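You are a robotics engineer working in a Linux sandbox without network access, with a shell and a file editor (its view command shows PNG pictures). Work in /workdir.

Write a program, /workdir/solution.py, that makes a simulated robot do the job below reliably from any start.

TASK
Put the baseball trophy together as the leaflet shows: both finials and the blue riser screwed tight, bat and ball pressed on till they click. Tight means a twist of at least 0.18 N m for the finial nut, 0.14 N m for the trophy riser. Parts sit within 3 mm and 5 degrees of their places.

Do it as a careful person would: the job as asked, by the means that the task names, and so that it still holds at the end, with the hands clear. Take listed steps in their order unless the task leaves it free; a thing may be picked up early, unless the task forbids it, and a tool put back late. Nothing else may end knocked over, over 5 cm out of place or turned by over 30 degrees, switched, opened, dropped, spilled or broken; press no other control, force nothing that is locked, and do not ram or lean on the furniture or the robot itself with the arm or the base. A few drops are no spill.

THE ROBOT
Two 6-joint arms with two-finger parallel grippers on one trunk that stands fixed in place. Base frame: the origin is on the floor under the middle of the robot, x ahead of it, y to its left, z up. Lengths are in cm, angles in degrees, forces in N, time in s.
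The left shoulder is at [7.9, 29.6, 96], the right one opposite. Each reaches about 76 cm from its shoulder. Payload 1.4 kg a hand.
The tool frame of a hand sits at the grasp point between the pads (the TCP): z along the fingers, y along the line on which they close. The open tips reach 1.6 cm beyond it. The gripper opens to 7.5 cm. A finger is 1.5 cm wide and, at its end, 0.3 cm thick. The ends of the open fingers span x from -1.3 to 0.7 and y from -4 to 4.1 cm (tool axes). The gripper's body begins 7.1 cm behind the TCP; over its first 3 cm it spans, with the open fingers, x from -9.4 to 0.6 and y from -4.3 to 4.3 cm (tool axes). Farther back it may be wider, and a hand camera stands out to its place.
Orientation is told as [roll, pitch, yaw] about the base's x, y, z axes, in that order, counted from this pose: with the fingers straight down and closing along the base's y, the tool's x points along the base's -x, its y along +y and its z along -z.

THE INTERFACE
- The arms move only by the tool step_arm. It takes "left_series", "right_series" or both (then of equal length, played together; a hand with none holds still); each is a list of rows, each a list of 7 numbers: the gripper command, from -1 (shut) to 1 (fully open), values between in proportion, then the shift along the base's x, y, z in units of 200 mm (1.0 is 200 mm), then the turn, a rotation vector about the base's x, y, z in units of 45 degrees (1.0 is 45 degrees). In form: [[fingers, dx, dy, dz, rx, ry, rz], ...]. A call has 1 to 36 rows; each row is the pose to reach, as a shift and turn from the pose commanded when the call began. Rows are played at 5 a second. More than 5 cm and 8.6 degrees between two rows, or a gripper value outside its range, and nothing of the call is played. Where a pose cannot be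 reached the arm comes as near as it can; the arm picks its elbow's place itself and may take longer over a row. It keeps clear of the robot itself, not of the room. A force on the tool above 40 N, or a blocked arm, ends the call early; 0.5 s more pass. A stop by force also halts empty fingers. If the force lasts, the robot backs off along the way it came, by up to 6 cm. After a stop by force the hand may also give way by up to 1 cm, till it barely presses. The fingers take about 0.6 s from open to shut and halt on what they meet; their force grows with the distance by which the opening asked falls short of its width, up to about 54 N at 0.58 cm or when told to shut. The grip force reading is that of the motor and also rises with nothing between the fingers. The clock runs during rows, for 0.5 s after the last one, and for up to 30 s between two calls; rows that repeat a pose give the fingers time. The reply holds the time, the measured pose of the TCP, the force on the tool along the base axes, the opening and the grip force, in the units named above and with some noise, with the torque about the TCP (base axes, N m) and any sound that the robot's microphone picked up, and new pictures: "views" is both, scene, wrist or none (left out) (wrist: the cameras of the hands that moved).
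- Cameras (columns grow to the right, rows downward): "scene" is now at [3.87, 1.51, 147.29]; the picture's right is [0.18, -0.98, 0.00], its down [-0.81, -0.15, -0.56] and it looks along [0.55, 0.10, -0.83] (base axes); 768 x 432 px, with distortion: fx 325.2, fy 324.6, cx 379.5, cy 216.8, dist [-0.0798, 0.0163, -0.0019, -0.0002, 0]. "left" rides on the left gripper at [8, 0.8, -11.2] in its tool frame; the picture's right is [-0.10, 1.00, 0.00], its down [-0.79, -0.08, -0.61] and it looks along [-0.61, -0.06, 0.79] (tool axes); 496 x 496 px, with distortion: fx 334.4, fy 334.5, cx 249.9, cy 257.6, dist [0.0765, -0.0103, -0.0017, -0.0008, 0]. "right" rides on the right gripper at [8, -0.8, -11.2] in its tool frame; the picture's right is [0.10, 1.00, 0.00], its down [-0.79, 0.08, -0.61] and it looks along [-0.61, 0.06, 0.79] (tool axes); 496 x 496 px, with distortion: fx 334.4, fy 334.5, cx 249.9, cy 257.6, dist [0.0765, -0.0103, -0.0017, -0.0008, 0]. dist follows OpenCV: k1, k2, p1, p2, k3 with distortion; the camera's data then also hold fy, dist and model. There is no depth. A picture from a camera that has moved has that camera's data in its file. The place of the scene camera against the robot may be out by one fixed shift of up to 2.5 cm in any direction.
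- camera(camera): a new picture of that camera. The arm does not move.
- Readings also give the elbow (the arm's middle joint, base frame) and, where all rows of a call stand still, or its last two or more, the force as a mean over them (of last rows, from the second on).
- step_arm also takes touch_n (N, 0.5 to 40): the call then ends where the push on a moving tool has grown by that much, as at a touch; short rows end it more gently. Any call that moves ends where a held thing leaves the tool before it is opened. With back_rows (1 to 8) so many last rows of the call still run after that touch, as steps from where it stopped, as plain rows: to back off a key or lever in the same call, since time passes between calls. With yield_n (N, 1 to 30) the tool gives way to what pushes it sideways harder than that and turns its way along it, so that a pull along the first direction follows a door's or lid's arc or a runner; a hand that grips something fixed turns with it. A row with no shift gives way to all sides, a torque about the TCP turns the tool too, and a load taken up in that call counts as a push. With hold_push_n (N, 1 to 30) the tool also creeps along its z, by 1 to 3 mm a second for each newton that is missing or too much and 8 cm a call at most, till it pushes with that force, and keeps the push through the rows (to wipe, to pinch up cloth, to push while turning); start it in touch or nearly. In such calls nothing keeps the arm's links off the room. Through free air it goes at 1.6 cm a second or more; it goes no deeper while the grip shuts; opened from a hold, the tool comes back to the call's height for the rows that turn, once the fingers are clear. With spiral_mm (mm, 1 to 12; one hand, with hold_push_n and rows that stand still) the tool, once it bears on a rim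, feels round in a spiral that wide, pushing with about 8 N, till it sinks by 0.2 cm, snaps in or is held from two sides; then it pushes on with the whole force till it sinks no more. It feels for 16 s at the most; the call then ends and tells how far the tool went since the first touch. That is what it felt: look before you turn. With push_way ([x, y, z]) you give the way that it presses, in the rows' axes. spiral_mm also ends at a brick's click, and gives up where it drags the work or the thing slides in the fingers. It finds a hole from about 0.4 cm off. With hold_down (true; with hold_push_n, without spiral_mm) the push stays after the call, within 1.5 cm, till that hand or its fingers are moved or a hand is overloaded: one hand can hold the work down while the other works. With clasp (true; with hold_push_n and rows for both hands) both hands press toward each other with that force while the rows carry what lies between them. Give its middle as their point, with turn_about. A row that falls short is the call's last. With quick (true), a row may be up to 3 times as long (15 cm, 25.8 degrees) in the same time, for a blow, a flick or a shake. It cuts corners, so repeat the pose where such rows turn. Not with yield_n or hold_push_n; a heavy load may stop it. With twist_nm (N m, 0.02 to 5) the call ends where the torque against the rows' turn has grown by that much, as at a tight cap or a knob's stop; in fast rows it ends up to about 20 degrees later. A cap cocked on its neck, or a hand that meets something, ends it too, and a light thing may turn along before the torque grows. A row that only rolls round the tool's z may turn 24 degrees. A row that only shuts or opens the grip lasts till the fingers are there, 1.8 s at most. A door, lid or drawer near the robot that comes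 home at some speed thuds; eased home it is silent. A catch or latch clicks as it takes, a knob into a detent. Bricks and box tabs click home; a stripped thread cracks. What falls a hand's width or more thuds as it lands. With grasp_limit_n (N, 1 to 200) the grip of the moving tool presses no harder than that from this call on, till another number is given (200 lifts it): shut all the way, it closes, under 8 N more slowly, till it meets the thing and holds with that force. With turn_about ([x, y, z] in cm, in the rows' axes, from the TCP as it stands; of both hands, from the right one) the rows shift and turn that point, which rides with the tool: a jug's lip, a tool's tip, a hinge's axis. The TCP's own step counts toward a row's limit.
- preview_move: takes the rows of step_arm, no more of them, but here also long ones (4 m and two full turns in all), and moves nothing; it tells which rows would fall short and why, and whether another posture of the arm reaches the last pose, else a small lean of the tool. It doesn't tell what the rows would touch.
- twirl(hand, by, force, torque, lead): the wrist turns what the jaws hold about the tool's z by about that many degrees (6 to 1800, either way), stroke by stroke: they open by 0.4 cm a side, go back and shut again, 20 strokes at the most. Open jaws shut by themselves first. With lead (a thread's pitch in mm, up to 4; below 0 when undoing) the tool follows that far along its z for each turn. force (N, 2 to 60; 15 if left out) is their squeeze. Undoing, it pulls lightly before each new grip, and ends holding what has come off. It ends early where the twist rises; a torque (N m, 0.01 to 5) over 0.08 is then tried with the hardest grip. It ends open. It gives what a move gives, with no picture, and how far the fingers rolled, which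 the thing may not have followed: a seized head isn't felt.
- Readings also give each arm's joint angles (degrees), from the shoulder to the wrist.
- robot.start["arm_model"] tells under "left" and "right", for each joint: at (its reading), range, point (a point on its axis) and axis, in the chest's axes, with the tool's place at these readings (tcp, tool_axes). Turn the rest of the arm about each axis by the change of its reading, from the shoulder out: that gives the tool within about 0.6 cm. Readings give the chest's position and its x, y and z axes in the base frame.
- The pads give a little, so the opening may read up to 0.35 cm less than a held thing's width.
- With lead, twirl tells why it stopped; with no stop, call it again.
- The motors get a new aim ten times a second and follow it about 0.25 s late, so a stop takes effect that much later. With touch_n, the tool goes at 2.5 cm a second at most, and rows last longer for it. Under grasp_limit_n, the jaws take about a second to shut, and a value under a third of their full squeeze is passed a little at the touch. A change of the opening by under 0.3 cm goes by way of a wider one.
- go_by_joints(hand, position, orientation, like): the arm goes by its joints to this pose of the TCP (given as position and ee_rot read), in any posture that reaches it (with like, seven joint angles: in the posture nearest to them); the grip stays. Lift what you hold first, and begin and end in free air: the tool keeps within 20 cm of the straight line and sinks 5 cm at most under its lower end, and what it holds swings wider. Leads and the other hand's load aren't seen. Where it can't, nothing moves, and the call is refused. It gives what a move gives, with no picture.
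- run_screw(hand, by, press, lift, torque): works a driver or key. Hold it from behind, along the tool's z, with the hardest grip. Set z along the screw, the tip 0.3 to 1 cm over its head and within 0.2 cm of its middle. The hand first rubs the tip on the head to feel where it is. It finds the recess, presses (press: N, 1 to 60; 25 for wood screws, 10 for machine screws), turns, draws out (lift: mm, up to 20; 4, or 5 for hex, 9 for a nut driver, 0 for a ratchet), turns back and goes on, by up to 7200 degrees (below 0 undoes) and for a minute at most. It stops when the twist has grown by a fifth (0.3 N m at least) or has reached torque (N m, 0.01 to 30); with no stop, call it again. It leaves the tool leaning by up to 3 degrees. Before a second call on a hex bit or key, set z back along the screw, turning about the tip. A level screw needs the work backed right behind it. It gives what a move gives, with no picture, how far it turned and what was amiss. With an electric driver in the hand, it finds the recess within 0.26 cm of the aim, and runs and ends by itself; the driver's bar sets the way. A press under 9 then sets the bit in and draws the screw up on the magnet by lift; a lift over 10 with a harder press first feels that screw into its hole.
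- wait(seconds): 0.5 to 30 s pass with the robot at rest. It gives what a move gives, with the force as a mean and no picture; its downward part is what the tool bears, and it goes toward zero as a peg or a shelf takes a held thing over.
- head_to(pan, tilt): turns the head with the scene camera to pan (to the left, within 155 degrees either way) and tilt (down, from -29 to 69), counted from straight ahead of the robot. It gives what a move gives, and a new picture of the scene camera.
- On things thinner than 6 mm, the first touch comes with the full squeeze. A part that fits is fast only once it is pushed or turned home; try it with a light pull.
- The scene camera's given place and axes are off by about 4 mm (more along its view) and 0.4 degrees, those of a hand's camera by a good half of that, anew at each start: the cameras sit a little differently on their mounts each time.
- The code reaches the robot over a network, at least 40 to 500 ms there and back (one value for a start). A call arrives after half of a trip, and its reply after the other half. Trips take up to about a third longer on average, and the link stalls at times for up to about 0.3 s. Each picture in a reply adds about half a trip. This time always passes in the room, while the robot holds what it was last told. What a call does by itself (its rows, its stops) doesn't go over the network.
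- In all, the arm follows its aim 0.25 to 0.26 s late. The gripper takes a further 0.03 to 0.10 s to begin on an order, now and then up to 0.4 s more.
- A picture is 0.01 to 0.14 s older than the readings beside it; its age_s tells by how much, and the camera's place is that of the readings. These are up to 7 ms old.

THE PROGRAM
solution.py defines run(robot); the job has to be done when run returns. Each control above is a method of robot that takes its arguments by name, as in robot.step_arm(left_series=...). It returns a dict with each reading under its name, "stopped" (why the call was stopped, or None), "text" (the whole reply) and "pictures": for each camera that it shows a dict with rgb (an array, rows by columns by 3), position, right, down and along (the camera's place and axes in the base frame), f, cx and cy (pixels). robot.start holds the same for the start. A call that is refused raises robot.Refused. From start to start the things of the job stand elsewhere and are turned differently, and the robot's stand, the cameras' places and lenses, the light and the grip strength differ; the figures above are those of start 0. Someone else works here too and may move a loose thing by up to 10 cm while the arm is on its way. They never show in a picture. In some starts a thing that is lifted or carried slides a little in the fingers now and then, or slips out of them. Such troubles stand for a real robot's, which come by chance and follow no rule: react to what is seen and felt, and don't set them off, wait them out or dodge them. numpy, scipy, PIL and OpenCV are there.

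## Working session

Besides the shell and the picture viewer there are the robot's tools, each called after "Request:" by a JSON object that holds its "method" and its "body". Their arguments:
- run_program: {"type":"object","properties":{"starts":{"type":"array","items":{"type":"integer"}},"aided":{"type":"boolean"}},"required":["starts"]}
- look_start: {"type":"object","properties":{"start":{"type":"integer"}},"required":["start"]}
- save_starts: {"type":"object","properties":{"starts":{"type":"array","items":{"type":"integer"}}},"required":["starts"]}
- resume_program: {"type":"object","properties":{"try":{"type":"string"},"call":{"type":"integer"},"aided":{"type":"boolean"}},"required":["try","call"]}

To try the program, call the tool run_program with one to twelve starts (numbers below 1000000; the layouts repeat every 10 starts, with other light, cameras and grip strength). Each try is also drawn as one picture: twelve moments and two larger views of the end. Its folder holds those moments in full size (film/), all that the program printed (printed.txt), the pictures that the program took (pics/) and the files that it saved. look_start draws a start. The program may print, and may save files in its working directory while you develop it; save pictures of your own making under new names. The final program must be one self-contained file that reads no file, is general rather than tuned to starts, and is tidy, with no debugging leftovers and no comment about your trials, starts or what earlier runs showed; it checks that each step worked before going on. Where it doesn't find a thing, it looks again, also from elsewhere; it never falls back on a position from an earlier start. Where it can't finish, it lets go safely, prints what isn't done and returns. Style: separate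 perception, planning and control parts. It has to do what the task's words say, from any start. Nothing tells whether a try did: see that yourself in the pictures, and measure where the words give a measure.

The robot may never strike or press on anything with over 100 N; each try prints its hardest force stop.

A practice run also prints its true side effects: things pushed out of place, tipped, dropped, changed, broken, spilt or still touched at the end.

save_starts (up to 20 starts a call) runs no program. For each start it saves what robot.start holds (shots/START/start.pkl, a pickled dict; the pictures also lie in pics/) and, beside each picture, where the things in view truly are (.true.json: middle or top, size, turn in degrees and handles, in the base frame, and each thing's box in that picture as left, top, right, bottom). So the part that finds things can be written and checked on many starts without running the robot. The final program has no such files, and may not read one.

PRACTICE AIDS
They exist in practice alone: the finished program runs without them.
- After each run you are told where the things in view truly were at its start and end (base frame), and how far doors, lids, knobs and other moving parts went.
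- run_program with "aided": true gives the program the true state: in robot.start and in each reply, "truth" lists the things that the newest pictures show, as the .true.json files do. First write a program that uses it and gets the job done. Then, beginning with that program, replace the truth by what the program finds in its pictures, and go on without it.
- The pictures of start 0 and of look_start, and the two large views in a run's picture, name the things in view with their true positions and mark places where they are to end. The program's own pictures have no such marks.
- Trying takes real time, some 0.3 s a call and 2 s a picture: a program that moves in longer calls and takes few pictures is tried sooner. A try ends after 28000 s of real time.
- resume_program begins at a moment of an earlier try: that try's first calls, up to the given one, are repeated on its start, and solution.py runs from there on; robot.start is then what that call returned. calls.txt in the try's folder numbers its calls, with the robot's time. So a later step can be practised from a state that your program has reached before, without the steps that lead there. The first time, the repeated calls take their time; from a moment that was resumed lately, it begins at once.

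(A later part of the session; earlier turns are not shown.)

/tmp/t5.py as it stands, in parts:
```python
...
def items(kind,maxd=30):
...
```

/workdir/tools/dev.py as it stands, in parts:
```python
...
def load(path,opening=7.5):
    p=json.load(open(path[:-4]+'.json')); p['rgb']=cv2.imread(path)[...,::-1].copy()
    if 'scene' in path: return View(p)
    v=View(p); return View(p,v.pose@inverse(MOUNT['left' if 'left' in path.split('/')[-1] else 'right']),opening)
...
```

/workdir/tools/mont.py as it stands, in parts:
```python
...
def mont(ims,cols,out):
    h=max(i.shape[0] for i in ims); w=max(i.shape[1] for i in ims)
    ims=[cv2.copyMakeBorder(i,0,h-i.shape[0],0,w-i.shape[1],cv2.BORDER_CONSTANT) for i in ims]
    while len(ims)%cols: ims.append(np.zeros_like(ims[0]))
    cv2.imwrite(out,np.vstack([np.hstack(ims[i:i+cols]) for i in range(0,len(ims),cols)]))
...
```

```bash
cd /workdir; cat src/e_control.py; cat tools/phys.py
```

```text
# ======================================================================================
# Control: soft joints with friction, moved to true poses
# ======================================================================================

FULL_OPENING = 7.5
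MOST_ROWS = 36


class Trouble(Exception):
    """A step did not work out; the job takes stock and tries again."""


class Link:
    """The robot, with its newest readings."""

    def __init__(self, robot):
        self.robot, self.reply = robot, robot.start

    def call(self, control, **arguments):
        try:
            self.reply = {**self.reply, **getattr(self.robot, control)(**arguments)}
        except self.robot.Refused as refusal:
            raise Trouble(f"{control} was refused: {refusal}") from refusal
        return self.reply


class Arm:
    """Moves one hand. A joint only moves once its command leads it by its play, so that lead is sent along."""

    STIFFNESS = np.radians([80, 80, 80, 10, 10, 10]) * 100

    def __init__(self, link, side, calibration):
        self.link, self.side, self.calibration = link, side, calibration
        self.kinematics = Kinematics(side)
        self.play = np.array([0.35, 1.25, 0.95, 0.72, 0.58, 0.7])
        self.lead = np.zeros(6)
        self.way = np.zeros(6)
        self.opening = FULL_OPENING

    def reading(self, name):
        return self.link.reply[f"{self.side}_{name}"]

    def read_tool(self):
        rotation = Rotation.from_euler("xyz", self.reading("ee_rot"), degrees=True).as_matrix()
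        return pose(self.reading("position"), rotation @ FINGERS_DOWN)

    def read_joints(self):
        q = self.kinematics.joints(self.read_tool())
        return np.delete(self.reading("joint angles"), 2) if q is None else q

    def joints(self):
        return self.read_joints() + self.calibration.offsets(self.side)

    def tool(self):
        return self.kinematics.forward(self.joints())

    def width(self):
        return self.reading("grip_width")

    def _play(self, commands, still, views, options):
        """Sends joint commands as rows, in as many calls as they need. Tells whether all were played."""
        poses = [self.kinematics.forward(commands[0])]
        for a, b in zip(commands, commands[1:]):
            step = difference(self.kinematics.forward(b), poses[-1])
            size = max(np.linalg.norm(step[:3]) / 4.5, np.linalg.norm(step[3:]) / 8.2)
            count = 1 + int(size / (3 if options.get("quick") else 1))
            poses += [self.kinematics.forward(a + (b - a) * k / count) for k in range(1, count + 1)]
        poses += poses[-1:] * still
        grip = self.opening / FULL_OPENING * 2 - 1
        for first in range(0, len(poses) - 1, MOST_ROWS):
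            steps = [difference(p, poses[first]) for p in poses[first + 1:first + 1 + MOST_ROWS]]
            rows = [[grip, *map(float, step[:3] / 20), *map(float, step[3:] / 45)] for step in steps]
            reply = self.link.call("step_arm", **{f"{self.side}_series": rows}, **options,
                                   views=views if first + 1 + MOST_ROWS >= len(poses) else "none")
            if reply["stopped"] or "out of reach" in reply["text"]:
                return False
        return True

    def follow(self, path, push=None, touching=False, still=1, views="none", **options):
        """Plays true joint angles, one set a row. push lists the force to exert at each. Tells if all were played."""
        began, offsets = self.read_joints(), self.calibration.offsets(self.side)
        commands, before, way = [began + self.lead], began, self.way
        for k, q in enumerate(path):
            goal = q - offsets
            moves = abs(goal - before) > 0.03
            way, before = np.where(moves, np.sign(goal - before), way), np.where(moves, goal, before)
            commands.append(before + way * self.play)
            if push is not None:
                commands[-1] = commands[-1] + np.degrees(self.kinematics.jacobian(q)[:3].T @ push[k]) / self.STIFFNESS
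        played = self._play(commands, still + (len(path) == 0), views, options)
        self.way = way
        ended = self.read_joints()
        kept = touching | (abs(ended - began) < 0.15) & (np.ptp(commands, axis=0) < 2 * self.play + 0.5)
        self.lead = np.where(kept & played, commands[-1] - ended, way * self.play)
        return played

    def line(self, goal, pace=1.0, start=None):
        """Joint angles along the straight line to a pose, pace cm apart."""
        start = self.tool() if start is None else start
        step = difference(goal, start)
        count = 1 + int(max(np.linalg.norm(step[:3]) / pace, np.linalg.norm(step[3:]) / (2.5 * pace)))
        path = [self.kinematics.joints(nudged(start, step * k / count)) for k in range(1, count + 1)]
        if any(q is None for q in path):
            raise Trouble(f"the {self.side} hand cannot reach there")
        return path

    def approach(self, goal, rise=1.5, **options):
        """Comes down to a pose from above with every joint in steady motion, which makes the end repeatable."""
        above = shifted(goal, UP * rise)
        down = np.array([self.kinematics.joints(above), *self.line(goal, 0.5, above)])
        travel = down[-1] - down[0]
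        way = np.where(abs(travel) > 0.3, np.sign(travel), [1, 1, 1, 1, 1, 1])
        down -= np.linspace(1, 0, len(down))[:, None] * way * np.maximum(1.1 - abs(travel), 0)
        return self.follow([*self.line(above, 1.5)[:-1], down[0], *down], still=2, **options)

    def settle(self, goal, within=0.12, rounds=3, rise=1.5):
        for _ in range(rounds):
            self.approach(goal, rise)
            print('      settle',difference(self.tool(),goal),self.joints()-self.kinematics.joints(goal))
            if np.linalg.norm(difference(goal, self.tool())[:3]) < within:
                return

    def set_fingers(self, opening, **options):
        self.opening = float(np.clip(opening, 0, FULL_OPENING))
        self.follow([], touching=True, **options)

    def look(self):
        self.follow([], touching=True, still=0, views="wrist")
        picture = self.link.reply["pictures"][self.side]
        view = View(picture, self.read_tool(), self.width())
        self.calibration.place(view, self.side, self.read_joints())
        return view

import pickle
np.set_printoptions(precision=2,suppress=True,linewidth=200)
KIND={'trophy base':'base','trophy column':'column','marble slab':'slab','little bat':'bat','finial nut':'finial','trophy riser':'riser','trophy ball':'ball'}
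FLOOR={'bat':4.6,'column':4.0,'slab':1.45,'finial':.3,'riser':.3,'ball':2.2,'base':3.33}
WIDTH={'bat':1.4,'column':3.2,'slab':.6,'finial':2.6,'riser':3.6,'ball':4.8,'base':.6}
def extra(r):
    for l in r['text'].split('\n'):
        if not l.startswith(('left','right','chest','head pan','clock')): print('     >>',l)
class L2(Link):
    n=0
    def call(s,c,**a):
        r=Link.call(s,c,**a); s.n+=1; extra(r); return r
def grasp_pose(kind,foot,yaw,lean):
    R=hand_rotation(yaw,lean); low=(FINGER[:2]@R.T)[:,2].min()
    p=np.array(foot,float)-R@[-.15,0,1.0]; p[2]=foot[2]+FLOOR[kind]-low
    return pose(p,R)
class T:
    def __init__(s,robot):
        s.link=L2(robot); s.cal=Calibration(74.); s.cal.covariance[30,30]=.01**2
        s.arms={k:Arm(s.link,k,s.cal) for k in SIDES}; s.seated=[]; s.views=[]
    def truth(s,kind,near=None,r=None):
        r=r or s.link.reply
        c=[t for t in r.get('truth',[]) if KIND.get(t['name'])==kind]
        if near is not None: c.sort(key=lambda t:np.linalg.norm(np.array(t['centre'])-near))
        return c[0] if c else None
    def scene(s):
        r=s.link.call('camera',camera='scene')
        s.parts=[Body(KIND[t['name']],flat_pose([*t['centre'][:2],74],t['yaw'])) for t in r['truth'] if t['name'] in KIND and t['foot_top_z'][0]<74.3]
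        s.base=[b for b in s.parts if b.kind=='base'][0]; s.cal.loosen_base(.1,.5,s.base.pose)
    def group(s):
        s.base.pose=s.cal.base()
        for b,rel in s.seated: b.pose=s.base.pose@rel
        return [s.base]+[b for b,_ in s.seated]
    def go(s,A,goal,pace=3.,**k):
        p=A.line(goal,pace)
        for i in range(0,len(p),14): A.follow(p[i:i+14],**k)
    def over(s,A,goal,z=97):
        def up(P):
            Q=P.copy(); Q[2,3]=max(z,P[2,3])
            while A.kinematics.margin(Q)<7: Q=shifted(Q,-direction(A.kinematics.bearing(Q[:3,3])))
            return Q
        s.go(A,up(A.tool())); a=A.joints(); b=A.kinematics.joints(up(goal)); n=1+int(abs(b-a).max()/5)
        p=[a+(b-a)*k/n for k in range(1,n+1)]
        for i in range(0,len(p),14): A.follow(p[i:i+14])
        s.go(A,goal)
    def sight(s,A,held=None,learn=True):
        v=A.look(); G=s.group(); others=[held] if held else []
        if held: held.pose=v.tool()@s.grip
        p0=v.pose.copy(); best=None; mid=s.base.position+UP*5
        if held:
            u=Unknown([held],[.3,.3,.3,3,3,.01 if held.kind!='slab' else 3],origin=v.tool()[:3,3])
            sup=fit([v],[held],[u],reaches=(12,7,4,2.5,2)); s.grip=inverse(v.tool())@held.pose; hs=sup[v,held]
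        for sh in outline_shifts(v,G,G+others,40,2):
            v.pose=p0.copy(); u=Unknown([v]+others,[2,2,2,5,5,5],origin=v.tool()[:3,3])
            px=v.project(mid); r=v.rays([px,px+sh]); v.pose=pose(p0[:3,3],turn_between(r[1],r[0])@p0[:3,:3]); u.frame=v.pose@inverse(p0)@u.frame
            if held: held.pose=v.tool()@s.grip
            sup=fit([v],G,[u],screens=others); sc=sum(a*b for a,b in sup.values())/max(1,sum(b for a,b in sup.values()))
            if best is None or sc>best[0]: best=(sc,v.pose.copy(),u)
        v.pose=best[1]; seen=v.tool(); rel=inverse(s.base.pose)@seen
        d=difference(seen,p0@inverse(v.mount))
        odd=s.cal.learn(v,best[2]) if learn and best[0]>.5 else -1
        print(s.link.n,'sight',round(best[0],2),'d',d,'odd',round(odd,1),'sd',np.sqrt(np.diag(best[2].covariance)),*(('held',np.round(hs,2),s.grip[:3,3],s.grip[:3,2]) if held else ()))
        s.group()
        return s.base.pose@rel
    def pick(s,A,b,yaw=None,lean=0,force=30):
        yaw=A.kinematics.bearing(b.position) if yaw is None else yaw
        A.opening=min(7.5,WIDTH[b.kind]+2.5)
        g=grasp_pose(b.kind,b.position,yaw,lean); s.over(A,shifted(g,UP*({'column':5,'bat':4,'ball':4.5}.get(b.kind,4))))
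        for h in (4,1.2):
            if h<4: A.approach(shifted(g,UP*h))
            v=A.look(); p0=b.pose.copy()
            sh=outline_shifts(v,[b],[b],40,1)[0]; mid=b.position+UP*1.5
            b.pose=shifted(b.pose,v.on_plane([v.project(mid)+sh],mid[2])[0]-mid)
            u=Unknown([b],[1,1,.3,.01,.01,5 if b.kind in('slab','base') else .01]); sup=fit([v],[b],[u],screens=[x for x in s.parts if x is not b])
            print(s.link.n,'part',b.kind,np.round(sup[v,b],2),b.position,'moved',b.position-p0[:3,3])
            g=grasp_pose(b.kind,b.position,yaw,lean)
        A.settle(g); print('   at',difference(A.tool(),g))
        A.set_fingers(0,grasp_limit_n=force,still=3); s.grip=inverse(A.tool())@b.pose
        print(s.link.n,'grip',A.width(),A.reading('gripper_force'),'hand moved',difference(A.tool(),g))
        s.go(A,shifted(g,UP*3),1.); s.parts.remove(b)
    def show(s,A,b,seat,tag):
        t=s.truth(b.kind,(A.tool()@s.grip)[:3,3]); tb=s.truth('base')
        if tb: true=flat_pose([*tb['centre'][:2],74],tb['yaw'])@inverse(s.base.pose)@seat
        print(s.link.n,tag,'model',(A.tool()@s.grip)[:3,3]-seat[:3,3],'F',A.reading('force'),'M',A.reading('moment'),'w',A.width(),'| true',t and (tb and np.array(t['centre'][:2])-true[:2,3],float(round(t['foot_top_z'][0]-seat[2,3],2)),t['tilt'],t['yaw']),tb and (tb['centre'],tb['yaw'],tb['tilt']))
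    def align(s,A,b,rel,heights):
        for h in heights:
            seen=s.sight(A,b); seat=s.base.pose@rel; now=seen@s.grip
            R=seat[:3,:3] if b.kind=='slab' else turn_between(now[:3,2],UP)@now[:3,:3]
            want=pose(seat[:3,3]+UP*h,R)@inverse(s.grip)
            print('    off',now[:3,3]-seat[:3,3],'tilt',now[:2,2]*57.3); s.show(A,b,seat,'hover')
            goal=nudged(A.tool(),difference(want,seen))
            A.approach(goal); print('      appr',difference(A.tool(),goal),A.joints()-A.kinematics.joints(goal))
        return goal
    def bring(s,A,b,rel,h,yaw=None):
        seat=s.base.pose@rel
        if b.kind!='slab':
            yaw=A.kinematics.bearing(seat[:3,3]) if yaw is None else yaw
            seat=flat_pose(seat[:3,3],yaw-heading(s.grip[:3,:3].T@[0,1,0])+90)
        s.over(A,shifted(seat,UP*h)@inverse(s.grip))
    def release(s,A,b,rel,up=6):
        A.set_fingers(WIDTH[b.kind]+1.6); s.go(A,shifted(A.tool(),UP*up),1.); s.seated.append((b,rel)); s.sight(A)
        seat=s.base.pose@rel; t=s.truth(b.kind,seat[:3,3]); print('RELEASED',t,seat[:3,3])
    def nearest(s,kind,p): return min([b for b in s.parts if b.kind==kind],key=lambda b:np.linalg.norm(b.position[:2]-p))
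    def park(s,A): s.over(A,pose([22,58*SIDES[A.side],99],hand_rotation(55*SIDES[A.side],10)),99)
    def calibrate(s,A):
        for dy,lean,back,z in ((0,15,4,97),(35,5,0,95),(-35,20,3,94)):
            yaw=A.kinematics.bearing(s.base.position)+dy
            s.over(A,pose(s.base.position*[1,1,0]+UP*z-direction(yaw)*(back+5),hand_rotation(yaw,lean)),z); s.sight(A)
        print('offsets',s.cal.offsets(A.side),s.cal.state[s.cal.SEATS[A.side]])
    def spin(s,A,axis,start,angles,dz=0):
        out=[]
        for k,a in enumerate(angles):
            P=flat_pose(axis+UP*dz*(k+1)/len(angles),a)@inverse(pose(axis))@start
            out.append(A.kinematics.joints(P))
        return out
    def st(s,A,kind,tag):
        t=s.truth(kind,A.tool()[:3,3]); tb=s.truth('base')
        print(s.link.n,s.link.reply['clock'],tag,A.tool()[:3,3],'roll',round(A.read_joints()[5],1),'F',A.reading('force'),'M',A.reading('moment'),'w',A.width(),A.reading('gripper_force'),'|',t and (t['centre'],t['foot_top_z'][0],t['yaw']),tb and (tb['centre'][:2],tb['yaw'],tb['tilt']))
```

```bash
cd /workdir; cat tools/dev.py tools/build.py tools/mont.py tools/crop.py; for i in 1 2 3 4 5 6 7 8; do echo "--- t$i"; cat tools/t$i.py; done; ls shots shots/0 shots/0/pics; cat shots/0/pics/000_scene.true.json | head -80
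```

```text
import glob,json,sys,pickle,time
sys.path.insert(0,'/workdir/tools')
from mont import mont
for _f in sorted(glob.glob('/workdir/src/[a-e]_*.py')): exec(compile(open(_f).read(),_f,'exec'))
np.set_printoptions(precision=2,suppress=True,linewidth=200)
MOUNT={s:pose([8,.8*g,-11.2],Rotation.from_matrix(np.array([[-.097*g,.995,0],[-.787,-.077*g,-.612],[-.609,-.06*g,.791]]).T).as_matrix()) for s,g in SIDES.items()}
KIND={'trophy base':'base','trophy column':'column','marble slab':'slab','little bat':'bat','finial nut':'finial','trophy riser':'riser','trophy ball':'ball'}
def load(path,opening=7.5):
    p=json.load(open(path[:-4]+'.json')); p['rgb']=cv2.imread(path)[...,::-1].copy()
    if 'scene' in path: return View(p)
    v=View(p); return View(p,v.pose@inverse(MOUNT['left' if 'left' in path.split('/')[-1] else 'right']),opening)
def pic(run,name,opening=7.5): return load(glob.glob(f'/workdir/runs/{run}*/pics/{name}*.png')[0],opening)
def true_bodies(start):
    seen={}
    for s in (start%10,start%10+10):
        for c in ['scene','left','right']:
            for th in json.load(open(f'/workdir/shots/{s}/pics/000_{c}.true.json'))['things']:
                if th['name'] in KIND: seen[(th['name'],tuple(th['centre']))]=th
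    return [Body(KIND[t['name']],flat_pose([*t['centre'][:2],74],t['yaw'])) for k,t in sorted(seen.items())]
def overlay(view,bodies,sc=2,box=None,gamma=.7,screens=(),dots=True):
    im=(255*(view.rgb[...,::-1]/255)**gamma).astype(np.uint8)
    hulls=hand_hulls(view.tool(),view.opening) if view.mount is not None else []
    S=[seen_edges(view,b,[*bodies,*hulls,*screens]) for b in bodies]
    if box=='auto':
        P=np.vstack([s['pixel'] for s in S]); lo=np.maximum(P.min(0)-8,0).astype(int); hi=(P.max(0)+8).astype(int); box=(*lo,*(hi-lo))
    x0,y0,w,h=box or (0,0,*view.size)
    im=cv2.resize(im[y0:y0+h,x0:x0+w],None,fx=sc,fy=sc,interpolation=cv2.INTER_CUBIC)
    for s in S:
        for p,o in zip(s['pixel'],s['outline']):
            q=((p-[x0,y0]+.5)*sc-.5).round().astype(int)
            if sc>=2: cv2.circle(im,tuple(q),1,(0,255,0) if o else (255,255,0),-1)
            elif 0<=q[1]<im.shape[0] and 0<=q[0]<im.shape[1]: im[q[1],q[0]]=(0,255,0)
    return im if view.mount is None else im[::-1,::-1].copy()
def aim(view,bodies,reach=50,others=(),**kw):
    best=None; p0=view.pose.copy()
    mid=np.mean([b.position for b in bodies],0)+UP*2
    for s in outline_shifts(view,bodies,[*bodies,*others],reach):
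        view.pose=p0.copy()
        u=Unknown([view],[1.5,1.5,1.5,4,4,4],origin=view.tool()[:3,3])
        px=view.project(mid); r=view.rays([px,px+s])
        view.pose=pose(p0[:3,3],turn_between(r[1],r[0])@p0[:3,:3]); u.frame=view.pose@inverse(p0)@u.frame
        sup=fit([view],bodies,[u],screens=others,**kw)
        sc=sum(a*b for a,b in sup.values())/max(1,sum(b for a,b in sup.values()))
        if best is None or sc>best[0]: best=(sc,view.pose.copy(),s)
    view.pose=best[1]
    return best[0],difference(view.tool(),p0@inverse(view.mount)),best[2]
import glob,sys
fs=sorted(glob.glob('/workdir/src/[a-z]_*.py'))+['/workdir/'+a for a in sys.argv[1:]]
s=''.join(open(f).read() for f in fs)
compile(s,'solution.py','exec'); open('/workdir/solution.py','w').write(s); print(len(s.split('\n')),'lines')
import sys,glob,cv2,numpy as np
def mont(ims,cols,out):
    h=max(i.shape[0] for i in ims); w=max(i.shape[1] for i in ims)
    ims=[cv2.copyMakeBorder(i,0,h-i.shape[0],0,w-i.shape[1],cv2.BORDER_CONSTANT) for i in ims]
    while len(ims)%cols: ims.append(np.zeros_like(ims[0]))
    cv2.imwrite(out,np.vstack([np.hstack(ims[i:i+cols]) for i in range(0,len(ims),cols)]))
if __name__=='__main__':
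    d=glob.glob(f'/workdir/runs/{sys.argv[1]}*')[0]; cols=int(sys.argv[2]); sc=float(sys.argv[3])
    fs=[f for a in sys.argv[4:] for f in sorted(glob.glob(f'{d}/pics/{a}*.png'))]
    ims=[]
    for f in fs:
        im=cv2.imread(f)
        if 'scene' not in f: im=im[::-1,::-1][90:].copy()
        im=cv2.resize(im,None,fx=sc,fy=sc,interpolation=cv2.INTER_CUBIC if sc>1 else cv2.INTER_AREA)
        cv2.putText(im,f.split('/')[-1][:-4],(3,14),0,.5,(0,255,255),1); ims.append(im)
    mont(ims,cols,'/workdir/view/a.png')
import sys,glob,cv2,numpy as np
sys.path.insert(0,'/workdir/tools')
from mont import mont
def crop(run,name,x0,y0,w,h,sc,gamma=1.0,grid=20):
    im=cv2.imread(glob.glob(f'/workdir/runs/{run}*/pics/{name}*.png')[0])
    if 'scene' not in name: im=im[::-1,::-1]
    im=(255*(im/255.)**gamma).astype(np.uint8)
    c=cv2.resize(im[y0:y0+h,x0:x0+w],None,fx=sc,fy=sc,interpolation=cv2.INTER_CUBIC)
    for x in range(-(-x0//grid)*grid,x0+w,grid):
        X=int((x-x0+.5)*sc); cv2.line(c,(X,0),(X,8),(0,255,255)); cv2.putText(c,str(x),(X+1,18),0,.35,(0,255,255))
        for y in range(-(-y0//grid)*grid,y0+h,grid): cv2.circle(c,(X,int((y-y0+.5)*sc)),1,(0,255,0),-1)
    for y in range(-(-y0//grid)*grid,y0+h,grid):
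        Y=int((y-y0+.5)*sc); cv2.putText(c,str(y),(1,Y+4),0,.35,(0,255,255))
    return c
--- t1

def run(robot):
    s=T(robot); L,A=s.arms['left'],s.arms['right']
    s.park(L); s.park(A); s.scene(); s.calibrate(A)
    b=s.nearest('bat',[40,0]); s.pick(A,b,lean=15)
    rel=pose([0,0,3.]); s.bring(A,b,rel,4.5,yaw=45)
    g=s.align(A,b,rel,(3,1.8,1.1,1.0)); seat=s.base.pose@rel
    for d in (.4,.7,1.0):
        A.follow(A.line(shifted(g,-UP*d),.2),touching=True,views='wrist'); s.show(A,b,seat,f'down {d}')
    q=A.kinematics.joints(shifted(g,-UP*1.0))
    for F in (3,6,9,12,15,18,22,26):
        A.follow([q],push=[-UP*F],touching=True,views='wrist',still=2); s.show(A,b,seat,f'push {F}')
        if 'click' in s.link.reply['text']: break
    A.follow([A.joints()]); s.release(A,b,rel)
    for x,p in ((5.8,[34,4]),(-5.8,[50,2])):
        b=s.nearest('column',p); s.pick(A,b,lean=20,yaw=A.kinematics.bearing(b.position)-20)
        rel=pose([x,0,3.]); s.bring(A,b,rel,13)
        g=s.align(A,b,rel,(12,11.3,11.2)); seat=s.base.pose@rel
        for d in (.6,1.2,2.5,4,6,8,9.5,11.2):
            A.follow(A.line(shifted(g,-UP*d),.4),touching=True,views='wrist'); s.show(A,b,seat,f'down {d}')
        s.release(A,b,rel,9)
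    print('play',A.play)
--- t2

def run(robot):
    s=T(robot); L,A=s.arms['left'],s.arms['right']; log=[]
    C=[A.read_tool()]
    call=s.link.call
    def spy(c,**a):
        r=call(c,**a)
        if c=='step_arm' and 'right_series' in a:
            w=np.array(a['right_series'][-1]); C[0]=nudged(C[0],np.r_[w[1:4]*20,w[4:]*45])
            log.append((s.link.n,A.kinematics.joints(C[0]),A.read_joints(),A.read_tool(),'views' in a))
        return r
    s.link.call=spy
    s.park(L); s.park(A); s.scene()
    rng=np.random.default_rng(1)
    for lean,dy in ((8,0),):
        yaw=A.kinematics.bearing(s.base.position)+dy
        s.over(A,pose(s.base.position*[1,1,0]+UP*93-direction(yaw)*1,hand_rotation(yaw,lean)),95)
        c0=A.kinematics.joints(C[0]); c=c0.copy(); amp=np.array([1.4,2.6,2.4,2.2,2.,2.]); d=np.array([1,-1,1,1,-1,1.])
        for k in range(70):
            step=amp*rng.uniform(.08,.3,6) if k<45 else amp*rng.uniform(.1,1.,6)
            d=np.where(abs(c+d*step-c0)>amp,-d,d); n=c+d*step
            rows=A._rows([c,n],1.0); c=n
            s.link.call('step_arm',right_series=rows+rows[-1:]*2,views='wrist')
    pickle.dump(log,open('log.pkl','wb'))
--- t3

def run(robot):
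    s=T(robot); A=s.arms['right']; A.opening=0
    def show(tag):
        r=s.link.reply; t=s.truth('column',A.tool()[:3,3])
        print(tag,r['clock'],A.reading('position'),A.reading('ee_rot'),'F',A.reading('force'),t and (t['centre'],t['foot_top_z'],t['tilt']),s.truth('base') and (s.truth('base')['centre'],s.truth('base')['yaw']))
    A.look(); show('start')
    still=[[-1,0,0,0,0,0,0]]
    for k in range(2):
        s.link.call('step_arm',right_series=still*3,hold_push_n=8,spiral_mm=8,push_way=[0,0,-1],views='wrist'); show('spiral')
        t=s.truth('column',A.tool()[:3,3])
        if t['foot_top_z'][0]<87: break
    A.look(); show('after')
--- t4

def run(robot):
    s=T(robot); L,A=s.arms['left'],s.arms['right']
    s.go(A,shifted(A.tool(),UP*2)); s.park(A); s.scene()
    for k,p in (('bat',0),('column',5.8),('column',-5.8)): s.seated.append((Body(k,np.eye(4)),pose([p,0,3.2])))
    for dy,lean,z in ((0,25,97),(30,25,95),(-30,25,95)):
        yaw=L.kinematics.bearing(s.base.position)+dy
        s.over(L,pose(s.base.position*[1,1,0]+UP*z-direction(yaw)*5,hand_rotation(yaw,lean)),z); s.sight(L)
    b=s.nearest('slab',[40,0]); s.pick(L,b,lean=24,yaw=-23,force=50)
    rel=pose([0,0,11.2],turn(UP*180)); s.bring(L,b,rel,5)
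    g=s.align(L,b,rel,(3.2,3.0,3.0,3.0)); seat=s.base.pose@rel
    s.sight(L,b); s.show(L,b,seat,'last')
    still=[[-1,0,0,0,0,0,0]]
    s.link.call('step_arm',left_series=still*3,hold_push_n=6,spiral_mm=8,push_way=[0,0,-1],views='wrist'); s.show(L,b,seat,'spiral')
    s.release(L,b,rel,5); s.park(L)
--- t5

def run(robot):
    s=T(robot); L,A=s.arms['left'],s.arms['right']
    s.go(A,shifted(A.tool(),UP*2)); s.scene()
    for k,p in (('bat',[0,0,3.2]),('column',[5.8,0,3.2]),('column',[-5.8,0,3.2]),('slab',[0,0,11.2])): s.seated.append((Body(k,np.eye(4)),pose(p)))
    s.calibrate(A)
    b=s.nearest('finial',[45,-18]); s.pick(A,b,force=30)
    rel=pose([5.8,0,12.5]); s.bring(A,b,rel,4,yaw=20)
    g=s.align(A,b,rel,(1.9,1.7,1.7)); seat=s.base.pose@rel
    s.sight(A,b); s.show(A,b,seat,'last')
    still=[[-1,0,0,0,0,0,0]]
    s.link.call('step_arm',right_series=still*3,hold_push_n=6,spiral_mm=6,push_way=[0,0,-1],views='wrist'); s.show(A,b,seat,'spiral')
    for k in range(3):
        s.link.call('twirl',hand='right',by=180,force=15,torque=.25,lead=1.5); A.opening=A.width(); A.look(); s.show(A,b,seat,'twirl')
        print(A.reading('position'),A.reading('ee_rot'),A.reading('joint angles'))
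--- t6

def run(robot):
    s=T(robot); A=s.arms['right']; s.cal.state[6:12]=[0.06,0.01,0.13,-0.86,2.89,-0.45]
    P=A.tool(); axis=(P@[-.08,.07,1.85,1])[:3]; b=A.kinematics.bearing(axis)
    A.set_fingers(5.0,views='wrist'); s.st(A,'finial','open')
    for k in range(7):
        g=grasp_pose('finial',axis,b+88,0); g=shifted(g,g[:3,0]*-.1)
        up=shifted(A.tool(),UP*2.5); s.go(A,up,1.5)
        a0=(heading(g[:,1])-heading(up[:,1]))%360
        n=int(abs(a0)/7)+1
        A.follow(s.spin(A,axis,up,np.linspace(0,a0,n+1)[1:]))
        A.approach(g,2.0); print('   miss',difference(A.tool(),g))
        A.set_fingers(0,grasp_limit_n=10,views='wrist'); s.st(A,'finial','shut')
        ok=A.follow(s.spin(A,axis,A.tool(),np.linspace(0,-176,27)[1:],-.1),twist_nm=.15,views='wrist'); s.st(A,'finial','turned')
        t=s.truth('finial',A.tool()[:3,3]); axis[2]=t['foot_top_z'][0]+.05
        if not ok: break
        A.set_fingers(5.0)
--- t7

def run(robot):
    s=T(robot); A=s.arms['right']; s.cal.state[6:12]=[0.06,0.01,0.13,-0.86,2.89,-0.45]
    axis=np.array([33.53,-12.15,86.95]); b=A.kinematics.bearing(axis)
    for k in range(8):
        A.set_fingers(4.8,still=0)
        g=grasp_pose('finial',axis,b+112,0); g=shifted(g,g[:3,0]*-.1)
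        a0=(heading(g[:,1])-heading(A.tool()[:,1]))%360
        A.follow(s.spin(A,axis,g,-a0*np.linspace(1,0,13)[1:]**1.3),quick=True); print('   miss',difference(A.tool(),g))
        A.set_fingers(0,grasp_limit_n=10,still=0); s.st(A,'finial','shut')
        ok=A.follow(s.spin(A,axis,A.tool(),np.linspace(0,-222,16)[1:],-.06),twist_nm=.15,quick=True,views='wrist'); s.st(A,'finial','turned')
        axis[2]-=.06
        if not ok: break
--- t8

def run(robot):
    s=T(robot); A=s.arms['right']; s.cal.state[6:12]=[0.06,0.01,0.13,-0.86,2.89,-0.45]; A.opening=0
    axis=np.array([33.53,-12.15,86.6]); b=A.kinematics.bearing(axis)
    A.set_fingers(4.8,still=0)
    g=grasp_pose('finial',axis,b+20,0); g=shifted(g,g[:3,0]*-.1)
    a0=(heading(g[:,1])-heading(A.tool()[:,1]))%360
    A.follow(s.spin(A,axis,g,[*np.linspace(-a0,8,6)[1:],8,6,4,2,0]),quick=True,views='wrist',still=2); print('   miss',difference(A.tool(),g)); s.st(A,'finial','free')
    A.set_fingers(0,grasp_limit_n=45,views='wrist'); s.st(A,'finial',f'shut {A.lead}')
    g=A.tool(); axis=apply(g,[-.1,0,1.9]); a=0
    for k in range(26):
        a-=2 if A.lead[5]<2 else 1
        A.follow(s.spin(A,axis,g,[a]),touching=True,views='wrist'); s.st(A,'finial',f'a {a} lead {A.lead}')
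        if 'crack' in s.link.reply['text'] or A.lead[5]>7: break
shots:
0
1
10
11
12
13
14
15
16
17
18
19
2
3
4
5
6
7
8
9

shots/0:
pics
start.pkl

shots/0/pics:
000_left.json
000_left.png
000_left.true.json
000_right.json
000_right.png
000_right.true.json
000_scene.json
000_scene.png
000_scene.true.json
{"time_s": 0.0, "things": [{"name": "trophy base", "centre": [59.4, 12.3, 81.0], "size": [18.0, 8.5, 13.9], "yaw": -102.0, "tilt": 0, "foot_top_z": [74.0, 87.9], "box": [340, 163, 412, 224]}, {"name": "trophy column", "centre": [45.0, 34.1, 78.0], "size": [3.4, 3.4, 8.0], "yaw": -166.0, "tilt": 0, "foot_top_z": [74.0, 82.0], "box": [273, 217, 292, 240]}, {"name": "trophy column", "centre": [51.3, 22.0, 78.0], "size": [3.4, 3.4, 8.0], "yaw": 153.0, "tilt": 0, "foot_top_z": [74.0, 82.0], "box": [325, 199, 342, 227]}, {"name": "marble slab", "centre": [68.0, 34.7, 75.3], "size": [16.0, 5.2, 2.6], "yaw": -88.0, "tilt": 0, "foot_top_z": [74.0, 76.6], "box": [297, 160, 336, 180]}, {"name": "little bat", "centre": [46.3, 0.9, 77.6], "size": [2.8, 2.8, 7.2], "yaw": 12.0, "tilt": 0, "foot_top_z": [74.0, 81.2], "box": [405, 233, 416, 255]}, {"name": "finial nut", "centre": [40.2, -5.2, 75.7], "size": [2.6, 2.6, 3.5], "yaw": -127.0, "tilt": 0, "foot_top_z": [74.0, 77.5], "box": [426, 267, 438, 280]}, {"name": "finial nut", "centre": [45.5, -15.2, 75.7], "size": [2.6, 2.6, 3.5], "yaw": -163.0, "tilt": 0, "foot_top_z": [74.0, 77.5], "box": [468, 254, 480, 267]}, {"name": "trophy riser", "centre": [70.1, -11.5, 76.2], "size": [3.6, 3.6, 4.4], "yaw": -113.0, "tilt": 0, "foot_top_z": [74.0, 78.4], "box": [456, 174, 469, 191]}, {"name": "trophy ball", "centre": [41.6, 7.9, 76.9], "size": [5.0, 4.9, 5.8], "yaw": 23.0, "tilt": 0, "foot_top_z": [74.0, 79.8], "box": [370, 245, 390, 266]}]}
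```

View /workdir/start0/pics/000_scene.png

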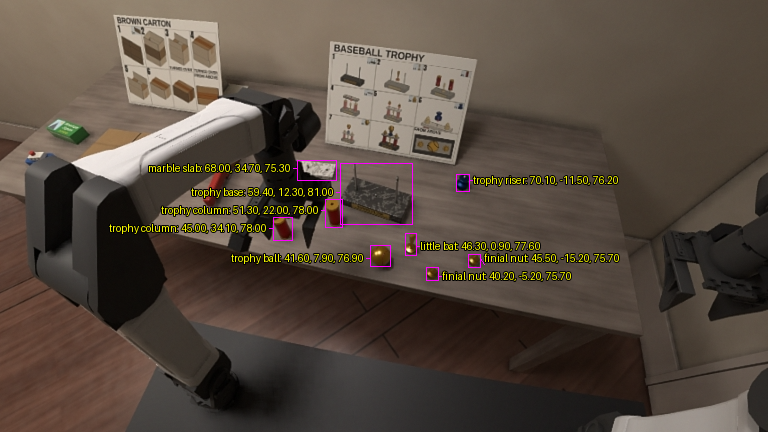

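```bash
cd /workdir; ls view pics old | head -60; for r in runs/*; do echo $r $(ls $r/pics 2>/dev/null | grep -c scene.png) $(ls $r/pics 2>/dev/null| wc -l); done; python3 - <<'E'
import json,glob
for s in range(20):
    p=json.load(open(f'/workdir/shots/{s}/pics/000_scene.json'))
    print(s,{k:v for k,v in p.items() if k in('position','f','along')})
E
```

```text
old:

pics:

view:
a.png
b.png
runs/002_start1 1 6
runs/003_start9 2 26
runs/004_start3 1 10
runs/005_start3 1 32
runs/006_start3 1 26
runs/007_start9 1 6
runs/008_start7 3 20
runs/009_start18 1 102
runs/009_start3 1 102
runs/010_start5 2 8
runs/011_start5 2 106
runs/012_start5 2 148
runs/013_start5 0 8
runs/014_start5 1 28
runs/015_start5 1 28
runs/016_start5 0 4
runs/017_start5 0 32
runs/018_start5 0 12
runs/019_start5 0 38
runs/020_start5 0 58
0 {'position': [3.87, 1.51, 147.29], 'along': [0.5534, 0.0988, -0.827], 'f': 325.2}
1 {'position': [2.04, -2.32, 145.92], 'along': [0.3859, -0.1347, -0.9127], 'f': 304.0}
2 {'position': [2.61, 3.21, 146.61], 'along': [0.4496, 0.2, -0.8706], 'f': 344.8}
3 {'position': [4.5, 0.74, 147.89], 'along': [0.6143, 0.0503, -0.7875], 'f': 364.6}
4 {'position': [3.71, -1.5, 147.12], 'along': [0.537, -0.097, -0.838], 'f': 383.0}
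5 {'position': [2.99, -1.65, 146.5], 'along': [0.4687, -0.1021, -0.8774], 'f': 380.0}
6 {'position': [3.29, 3.24, 147.22], 'along': [0.5133, 0.2111, -0.8318], 'f': 402.5}
7 {'position': [3.86, -1.58, 147.3], 'along': [0.5527, -0.1037, -0.8269], 'f': 370.1}
8 {'position': [3.94, -0.11, 147.24], 'along': [0.5567, -0.0072, -0.8307], 'f': 323.6}
9 {'position': [4.25, 0.4, 147.57], 'along': [0.5874, 0.0268, -0.8088], 'f': 358.7}
10 {'position': [4.02, 0.13, 147.32], 'along': [0.5648, 0.0084, -0.8252], 'f': 348.2}
11 {'position': [3.44, -0.0, 146.75], 'along': [0.507, -0.0002, -0.8619], 'f': 304.0}
12 {'position': [3.41, 1.5, 146.84], 'along': [0.5082, 0.0952, -0.8559], 'f': 302.5}
13 {'position': [3.25, -1.02, 146.63], 'along': [0.49, -0.0642, -0.8693], 'f': 383.0}
14 {'position': [3.39, -2.14, 146.96], 'along': [0.5111, -0.1368, -0.8485], 'f': 387.8}
15 {'position': [1.79, -2.19, 145.73], 'along': [0.3623, -0.1245, -0.9237], 'f': 378.0}
16 {'position': [3.63, 1.32, 147.02], 'along': [0.5285, 0.0844, -0.8447], 'f': 359.1}
17 {'position': [4.0, 0.14, 147.29], 'along': [0.5621, 0.009, -0.827], 'f': 331.2}
18 {'position': [4.09, 1.23, 147.48], 'along': [0.5741, 0.0814, -0.8147], 'f': 332.0}
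19 {'position': [3.65, -0.09, 146.94], 'along': [0.527, -0.0062, -0.8499], 'f': 346.8}
```

```bash
cd /workdir; python3 - <<'E'
import sys; sys.path.insert(0,'tools')
from mont import mont
import cv2
ims=[cv2.imread(f'shots/{s}/pics/000_scene.png') for s in (1,2,4,6,7,8)]
mont(ims,2,'view/a.png')
E
cat runs/020_start5/printed.txt | tail -40
```

```text
   miss [ 0.05 -0.21 -0.01 -0.48  0.03  5.17]
2 643.0 free [ 33.55 -12.4   88.59] roll -22.0 F [-5.0, -3.0, -1.7] M [0.06, -0.04, 0.06] w 4.8 0.2 | ([33.0, -11.6, 88.3], 86.6, 67.0) ([37.2, -7.6], -136.0, 0)
3 644.6 shut [-0.37  1.2  -0.92  0.7   0.46  0.28] [ 33.54 -12.4   88.58] roll -21.6 F [-5.5, -1.8, 0.3] M [0.0, -0.27, 0.11] w 2.45 41.3 | ([33.0, -11.6, 88.3], 86.6, 67.0) ([37.2, -7.6], -136.0, 0)
4 645.7 a -2 lead [-0.57  1.31 -1.06  0.74  0.46  1.98] [ 33.54 -12.4   88.58] roll -21.1 F [-5.3, -3.0, -0.2] M [0.14, -0.02, 0.3] w 2.45 41.2 | ([33.0, -11.6, 88.3], 86.6, 67.0) ([37.2, -7.6], -136.0, 0)
5 646.7 a -4 lead [-0.62  1.16 -0.85  0.52 -0.57  2.13] [ 33.51 -12.36  88.58] roll -19.4 F [-4.1, -1.1, -0.5] M [-0.14, 0.01, 0.29] w 2.45 41.8 | ([33.0, -11.6, 88.3], 86.6, 65.0) ([37.2, -7.6], -136.0, 0)
6 647.8 a -5 lead [-0.64 -1.14 -1.01 -0.62 -0.56  1.91] [ 33.55 -12.29  88.62] roll -18.3 F [-1.7, -1.6, -5.1] M [-0.04, 0.17, 0.28] w 2.45 41.5 | ([33.0, -11.6, 88.3], 86.6, 64.0) ([37.2, -7.6], -136.0, 0)
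7 648.8 a -7 lead [-0.72  1.09 -0.77  0.44 -0.61  2.32] [ 33.49 -12.32  88.58] roll -17.0 F [-5.8, -4.4, 0.0] M [0.1, -0.05, 0.33] w 2.45 40.9 | ([33.0, -11.6, 88.3], 86.6, 63.0) ([37.2, -7.6], -136.0, 0)
8 649.9 a -8 lead [-0.7  -1.23  0.98 -0.68 -0.57  2.45] [ 33.57 -12.29  88.6 ] roll -16.2 F [3.6, 2.9, 1.0] M [-0.08, 0.13, 0.3] w 2.45 41.1 | ([33.0, -11.6, 88.3], 86.6, 62.0) ([37.2, -7.6], -136.0, 0)
9 650.9 a -9 lead [-0.74  1.19 -0.99  0.67 -0.64  2.2 ] [ 33.48 -12.33  88.55] roll -15.1 F [-3.7, -3.7, -0.2] M [0.03, 0.12, 0.38] w 2.45 41.8 | ([33.0, -11.6, 88.3], 86.6, 61.0) ([37.2, -7.6], -136.0, 0)
10 651.9 a -10 lead [-0.71  1.18 -0.98  0.71 -0.55  2.53] [ 33.49 -12.33  88.53] roll -14.5 F [-4.1, -1.4, -0.4] M [-0.09, 0.01, 0.37] w 2.45 41.4 | ([33.0, -11.6, 88.3], 86.6, 61.0) ([37.2, -7.6], -136.0, 0)
11 653.0 a -11 lead [-0.66 -1.16 -1.02  0.71 -0.54  2.48] [ 33.5  -12.34  88.61] roll -13.6 F [-2.0, -0.4, -3.6] M [-0.07, 0.11, 0.36] w 2.45 41.8 | ([33.0, -11.6, 88.3], 86.6, 60.0) ([37.2, -7.6], -136.0, 0)
12 654.0 a -12 lead [-0.68  1.26 -1.    0.75  0.43  2.56] [ 33.55 -12.37  88.57] roll -12.8 F [-3.8, -2.1, 0.3] M [0.08, 0.16, 0.39] w 2.45 41.3 | ([33.0, -11.6, 88.3], 86.6, 59.0) ([37.2, -7.6], -136.0, 0)
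13 655.1 a -13 lead [-0.68  0.99 -0.68  0.42 -0.58  2.46] [ 33.52 -12.33  88.56] roll -11.8 F [-4.3, -4.1, 0.9] M [0.08, -0.11, 0.38] w 2.45 41.2 | ([33.0, -11.6, 88.3], 86.6, 59.0) ([37.2, -7.6], -136.0, 0)
14 656.1 a -14 lead [-0.68 -1.32  1.04 -0.7  -0.5   2.56] [ 33.56 -12.29  88.58] roll -11.0 F [4.1, 4.1, 1.7] M [-0.08, 0.08, 0.43] w 2.45 42.0 | ([33.0, -11.6, 88.3], 86.6, 58.0) ([37.2, -7.6], -136.0, 0)
15 657.2 a -15 lead [-0.72 -1.31  1.08  0.47  0.4   2.91] [ 33.53 -12.4   88.62] roll -10.5 F [4.0, 2.3, 0.1] M [-0.02, 0.11, 0.43] w 2.45 40.7 | ([33.0, -11.6, 88.3], 86.6, 58.0) ([37.2, -7.6], -136.0, 0)
16 658.2 a -16 lead [-0.68 -1.23  0.94 -0.59 -0.59  2.66] [ 33.57 -12.31  88.58] roll -9.4 F [5.0, 4.0, 0.0] M [-0.01, 0.15, 0.43] w 2.45 41.4 | ([33.0, -11.6, 88.3], 86.6, 56.0) ([37.2, -7.6], -136.0, 0)
17 659.3 a -17 lead [-0.78  1.13 -0.85  0.53 -0.63  2.86] [ 33.48 -12.34  88.57] roll -8.7 F [-5.3, -2.7, 0.7] M [0.03, -0.01, 0.41] w 2.45 41.3 | ([33.0, -11.6, 88.3], 86.6, 56.0) ([37.2, -7.6], -136.0, 0)
18 660.3 a -18 lead [-0.75 -1.25  0.99 -0.63 -0.59  3.09] [ 33.57 -12.3   88.59] roll -8.0 F [3.3, 1.9, -0.1] M [-0.01, 0.09, 0.46] w 2.48 41.1 | ([33.0, -11.6, 88.3], 86.6, 56.0) ([37.2, -7.6], -136.0, 0)
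19 661.3 a -19 lead [-0.72 -1.26  0.97  0.65 -0.59  3.01] [ 33.52 -12.35  88.6 ] roll -7.1 F [4.8, 4.2, -0.2] M [0.03, 0.12, 0.44] w 2.48 40.6 | ([33.0, -11.6, 88.3], 86.6, 55.0) ([37.2, -7.6], -136.0, 0)
20 662.4 a -20 lead [-0.77 -1.22  0.92 -0.53 -0.67  2.96] [ 33.58 -12.3   88.59] roll -6.1 F [4.4, 2.3, 0.7] M [-0.03, 0.08, 0.49] w 2.48 40.7 | ([33.0, -11.6, 88.3], 86.6, 54.0) ([37.2, -7.6], -136.0, 0)
21 663.4 a -21 lead [-0.85  1.22 -0.98  0.75 -0.69  2.89] [ 33.49 -12.31  88.56] roll -5.2 F [-4.6, -3.2, -0.4] M [0.0, 0.0, 0.49] w 2.48 41.3 | ([33.0, -11.6, 88.3], 86.6, 53.0) ([37.2, -7.6], -136.0, 0)
22 664.5 a -22 lead [-0.84  1.17 -0.9   0.67 -0.69  3.09] [ 33.5  -12.32  88.55] roll -4.5 F [-4.4, -2.7, 0.6] M [0.0, -0.1, 0.47] w 2.48 41.0 | ([33.0, -11.6, 88.3], 86.6, 53.0) ([37.2, -7.6], -136.0, 0)
23 665.5 a -23 lead [-0.8  -1.25  0.97 -0.59 -0.67  3.14] [ 33.56 -12.3   88.58] roll -3.7 F [3.8, 2.9, 1.3] M [-0.01, 0.09, 0.48] w 2.48 41.6 | ([33.0, -11.6, 88.3], 86.6, 52.0) ([37.2, -7.6], -136.0, 0)
24 666.5 a -24 lead [-0.82 -1.05  0.7   0.93 -0.66  3.31] [ 33.49 -12.34  88.6 ] roll -3.0 F [6.0, 3.6, 0.4] M [-0.02, 0.13, 0.47] w 2.48 41.0 | ([33.0, -11.6, 88.3], 86.6, 52.0) ([37.2, -7.6], -136.0, 0)
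25 667.6 a -25 lead [-0.86  1.25 -1.05  0.84 -0.67  3.37] [ 33.49 -12.32  88.54] roll -2.2 F [-2.2, -1.8, -0.1] M [0.01, -0.03, 0.53] w 2.48 40.9 | ([33.0, -11.6, 88.3], 86.6, 51.0) ([37.2, -7.6], -136.0, 0)
26 668.6 a -26 lead [-0.88  1.23 -1.02  0.77 -0.75  3.25] [ 33.48 -12.33  88.55] roll -1.1 F [-4.9, -1.9, -0.1] M [0.05, -0.03, 0.51] w 2.48 41.1 | ([33.0, -11.6, 88.3], 86.6, 51.0) ([37.2, -7.6], -136.0, 0)
27 669.6 a -27 lead [-0.89  1.24 -1.01  0.81 -0.74  3.24] [ 33.49 -12.32  88.55] roll -0.3 F [-2.9, -2.0, -0.8] M [0.01, -0.01, 0.52] w 2.49 41.3 | ([33.0, -11.6, 88.3], 86.6, 50.0) ([37.2, -7.6], -136.0, 0)
28 670.7 a -28 lead [-0.94  1.27 -1.03  0.84 -0.74  3.69] [ 33.49 -12.32  88.55] roll 0.2 F [-4.3, -3.5, -1.0] M [0.04, -0.07, 0.55] w 2.49 41.1 | ([33.0, -11.6, 88.3], 86.6, 50.0) ([37.2, -7.6], -136.0, 0)
29 671.7 a -29 lead [-0.92  1.2  -0.97  0.78 -0.73  3.61] [ 33.49 -12.32  88.54] roll 1.1 F [-4.9, -2.7, -0.3] M [0.05, -0.07, 0.56] w 2.49 41.2 | ([33.0, -11.6, 88.3], 86.6, 49.0) ([37.2, -7.6], -136.0, 0)
```

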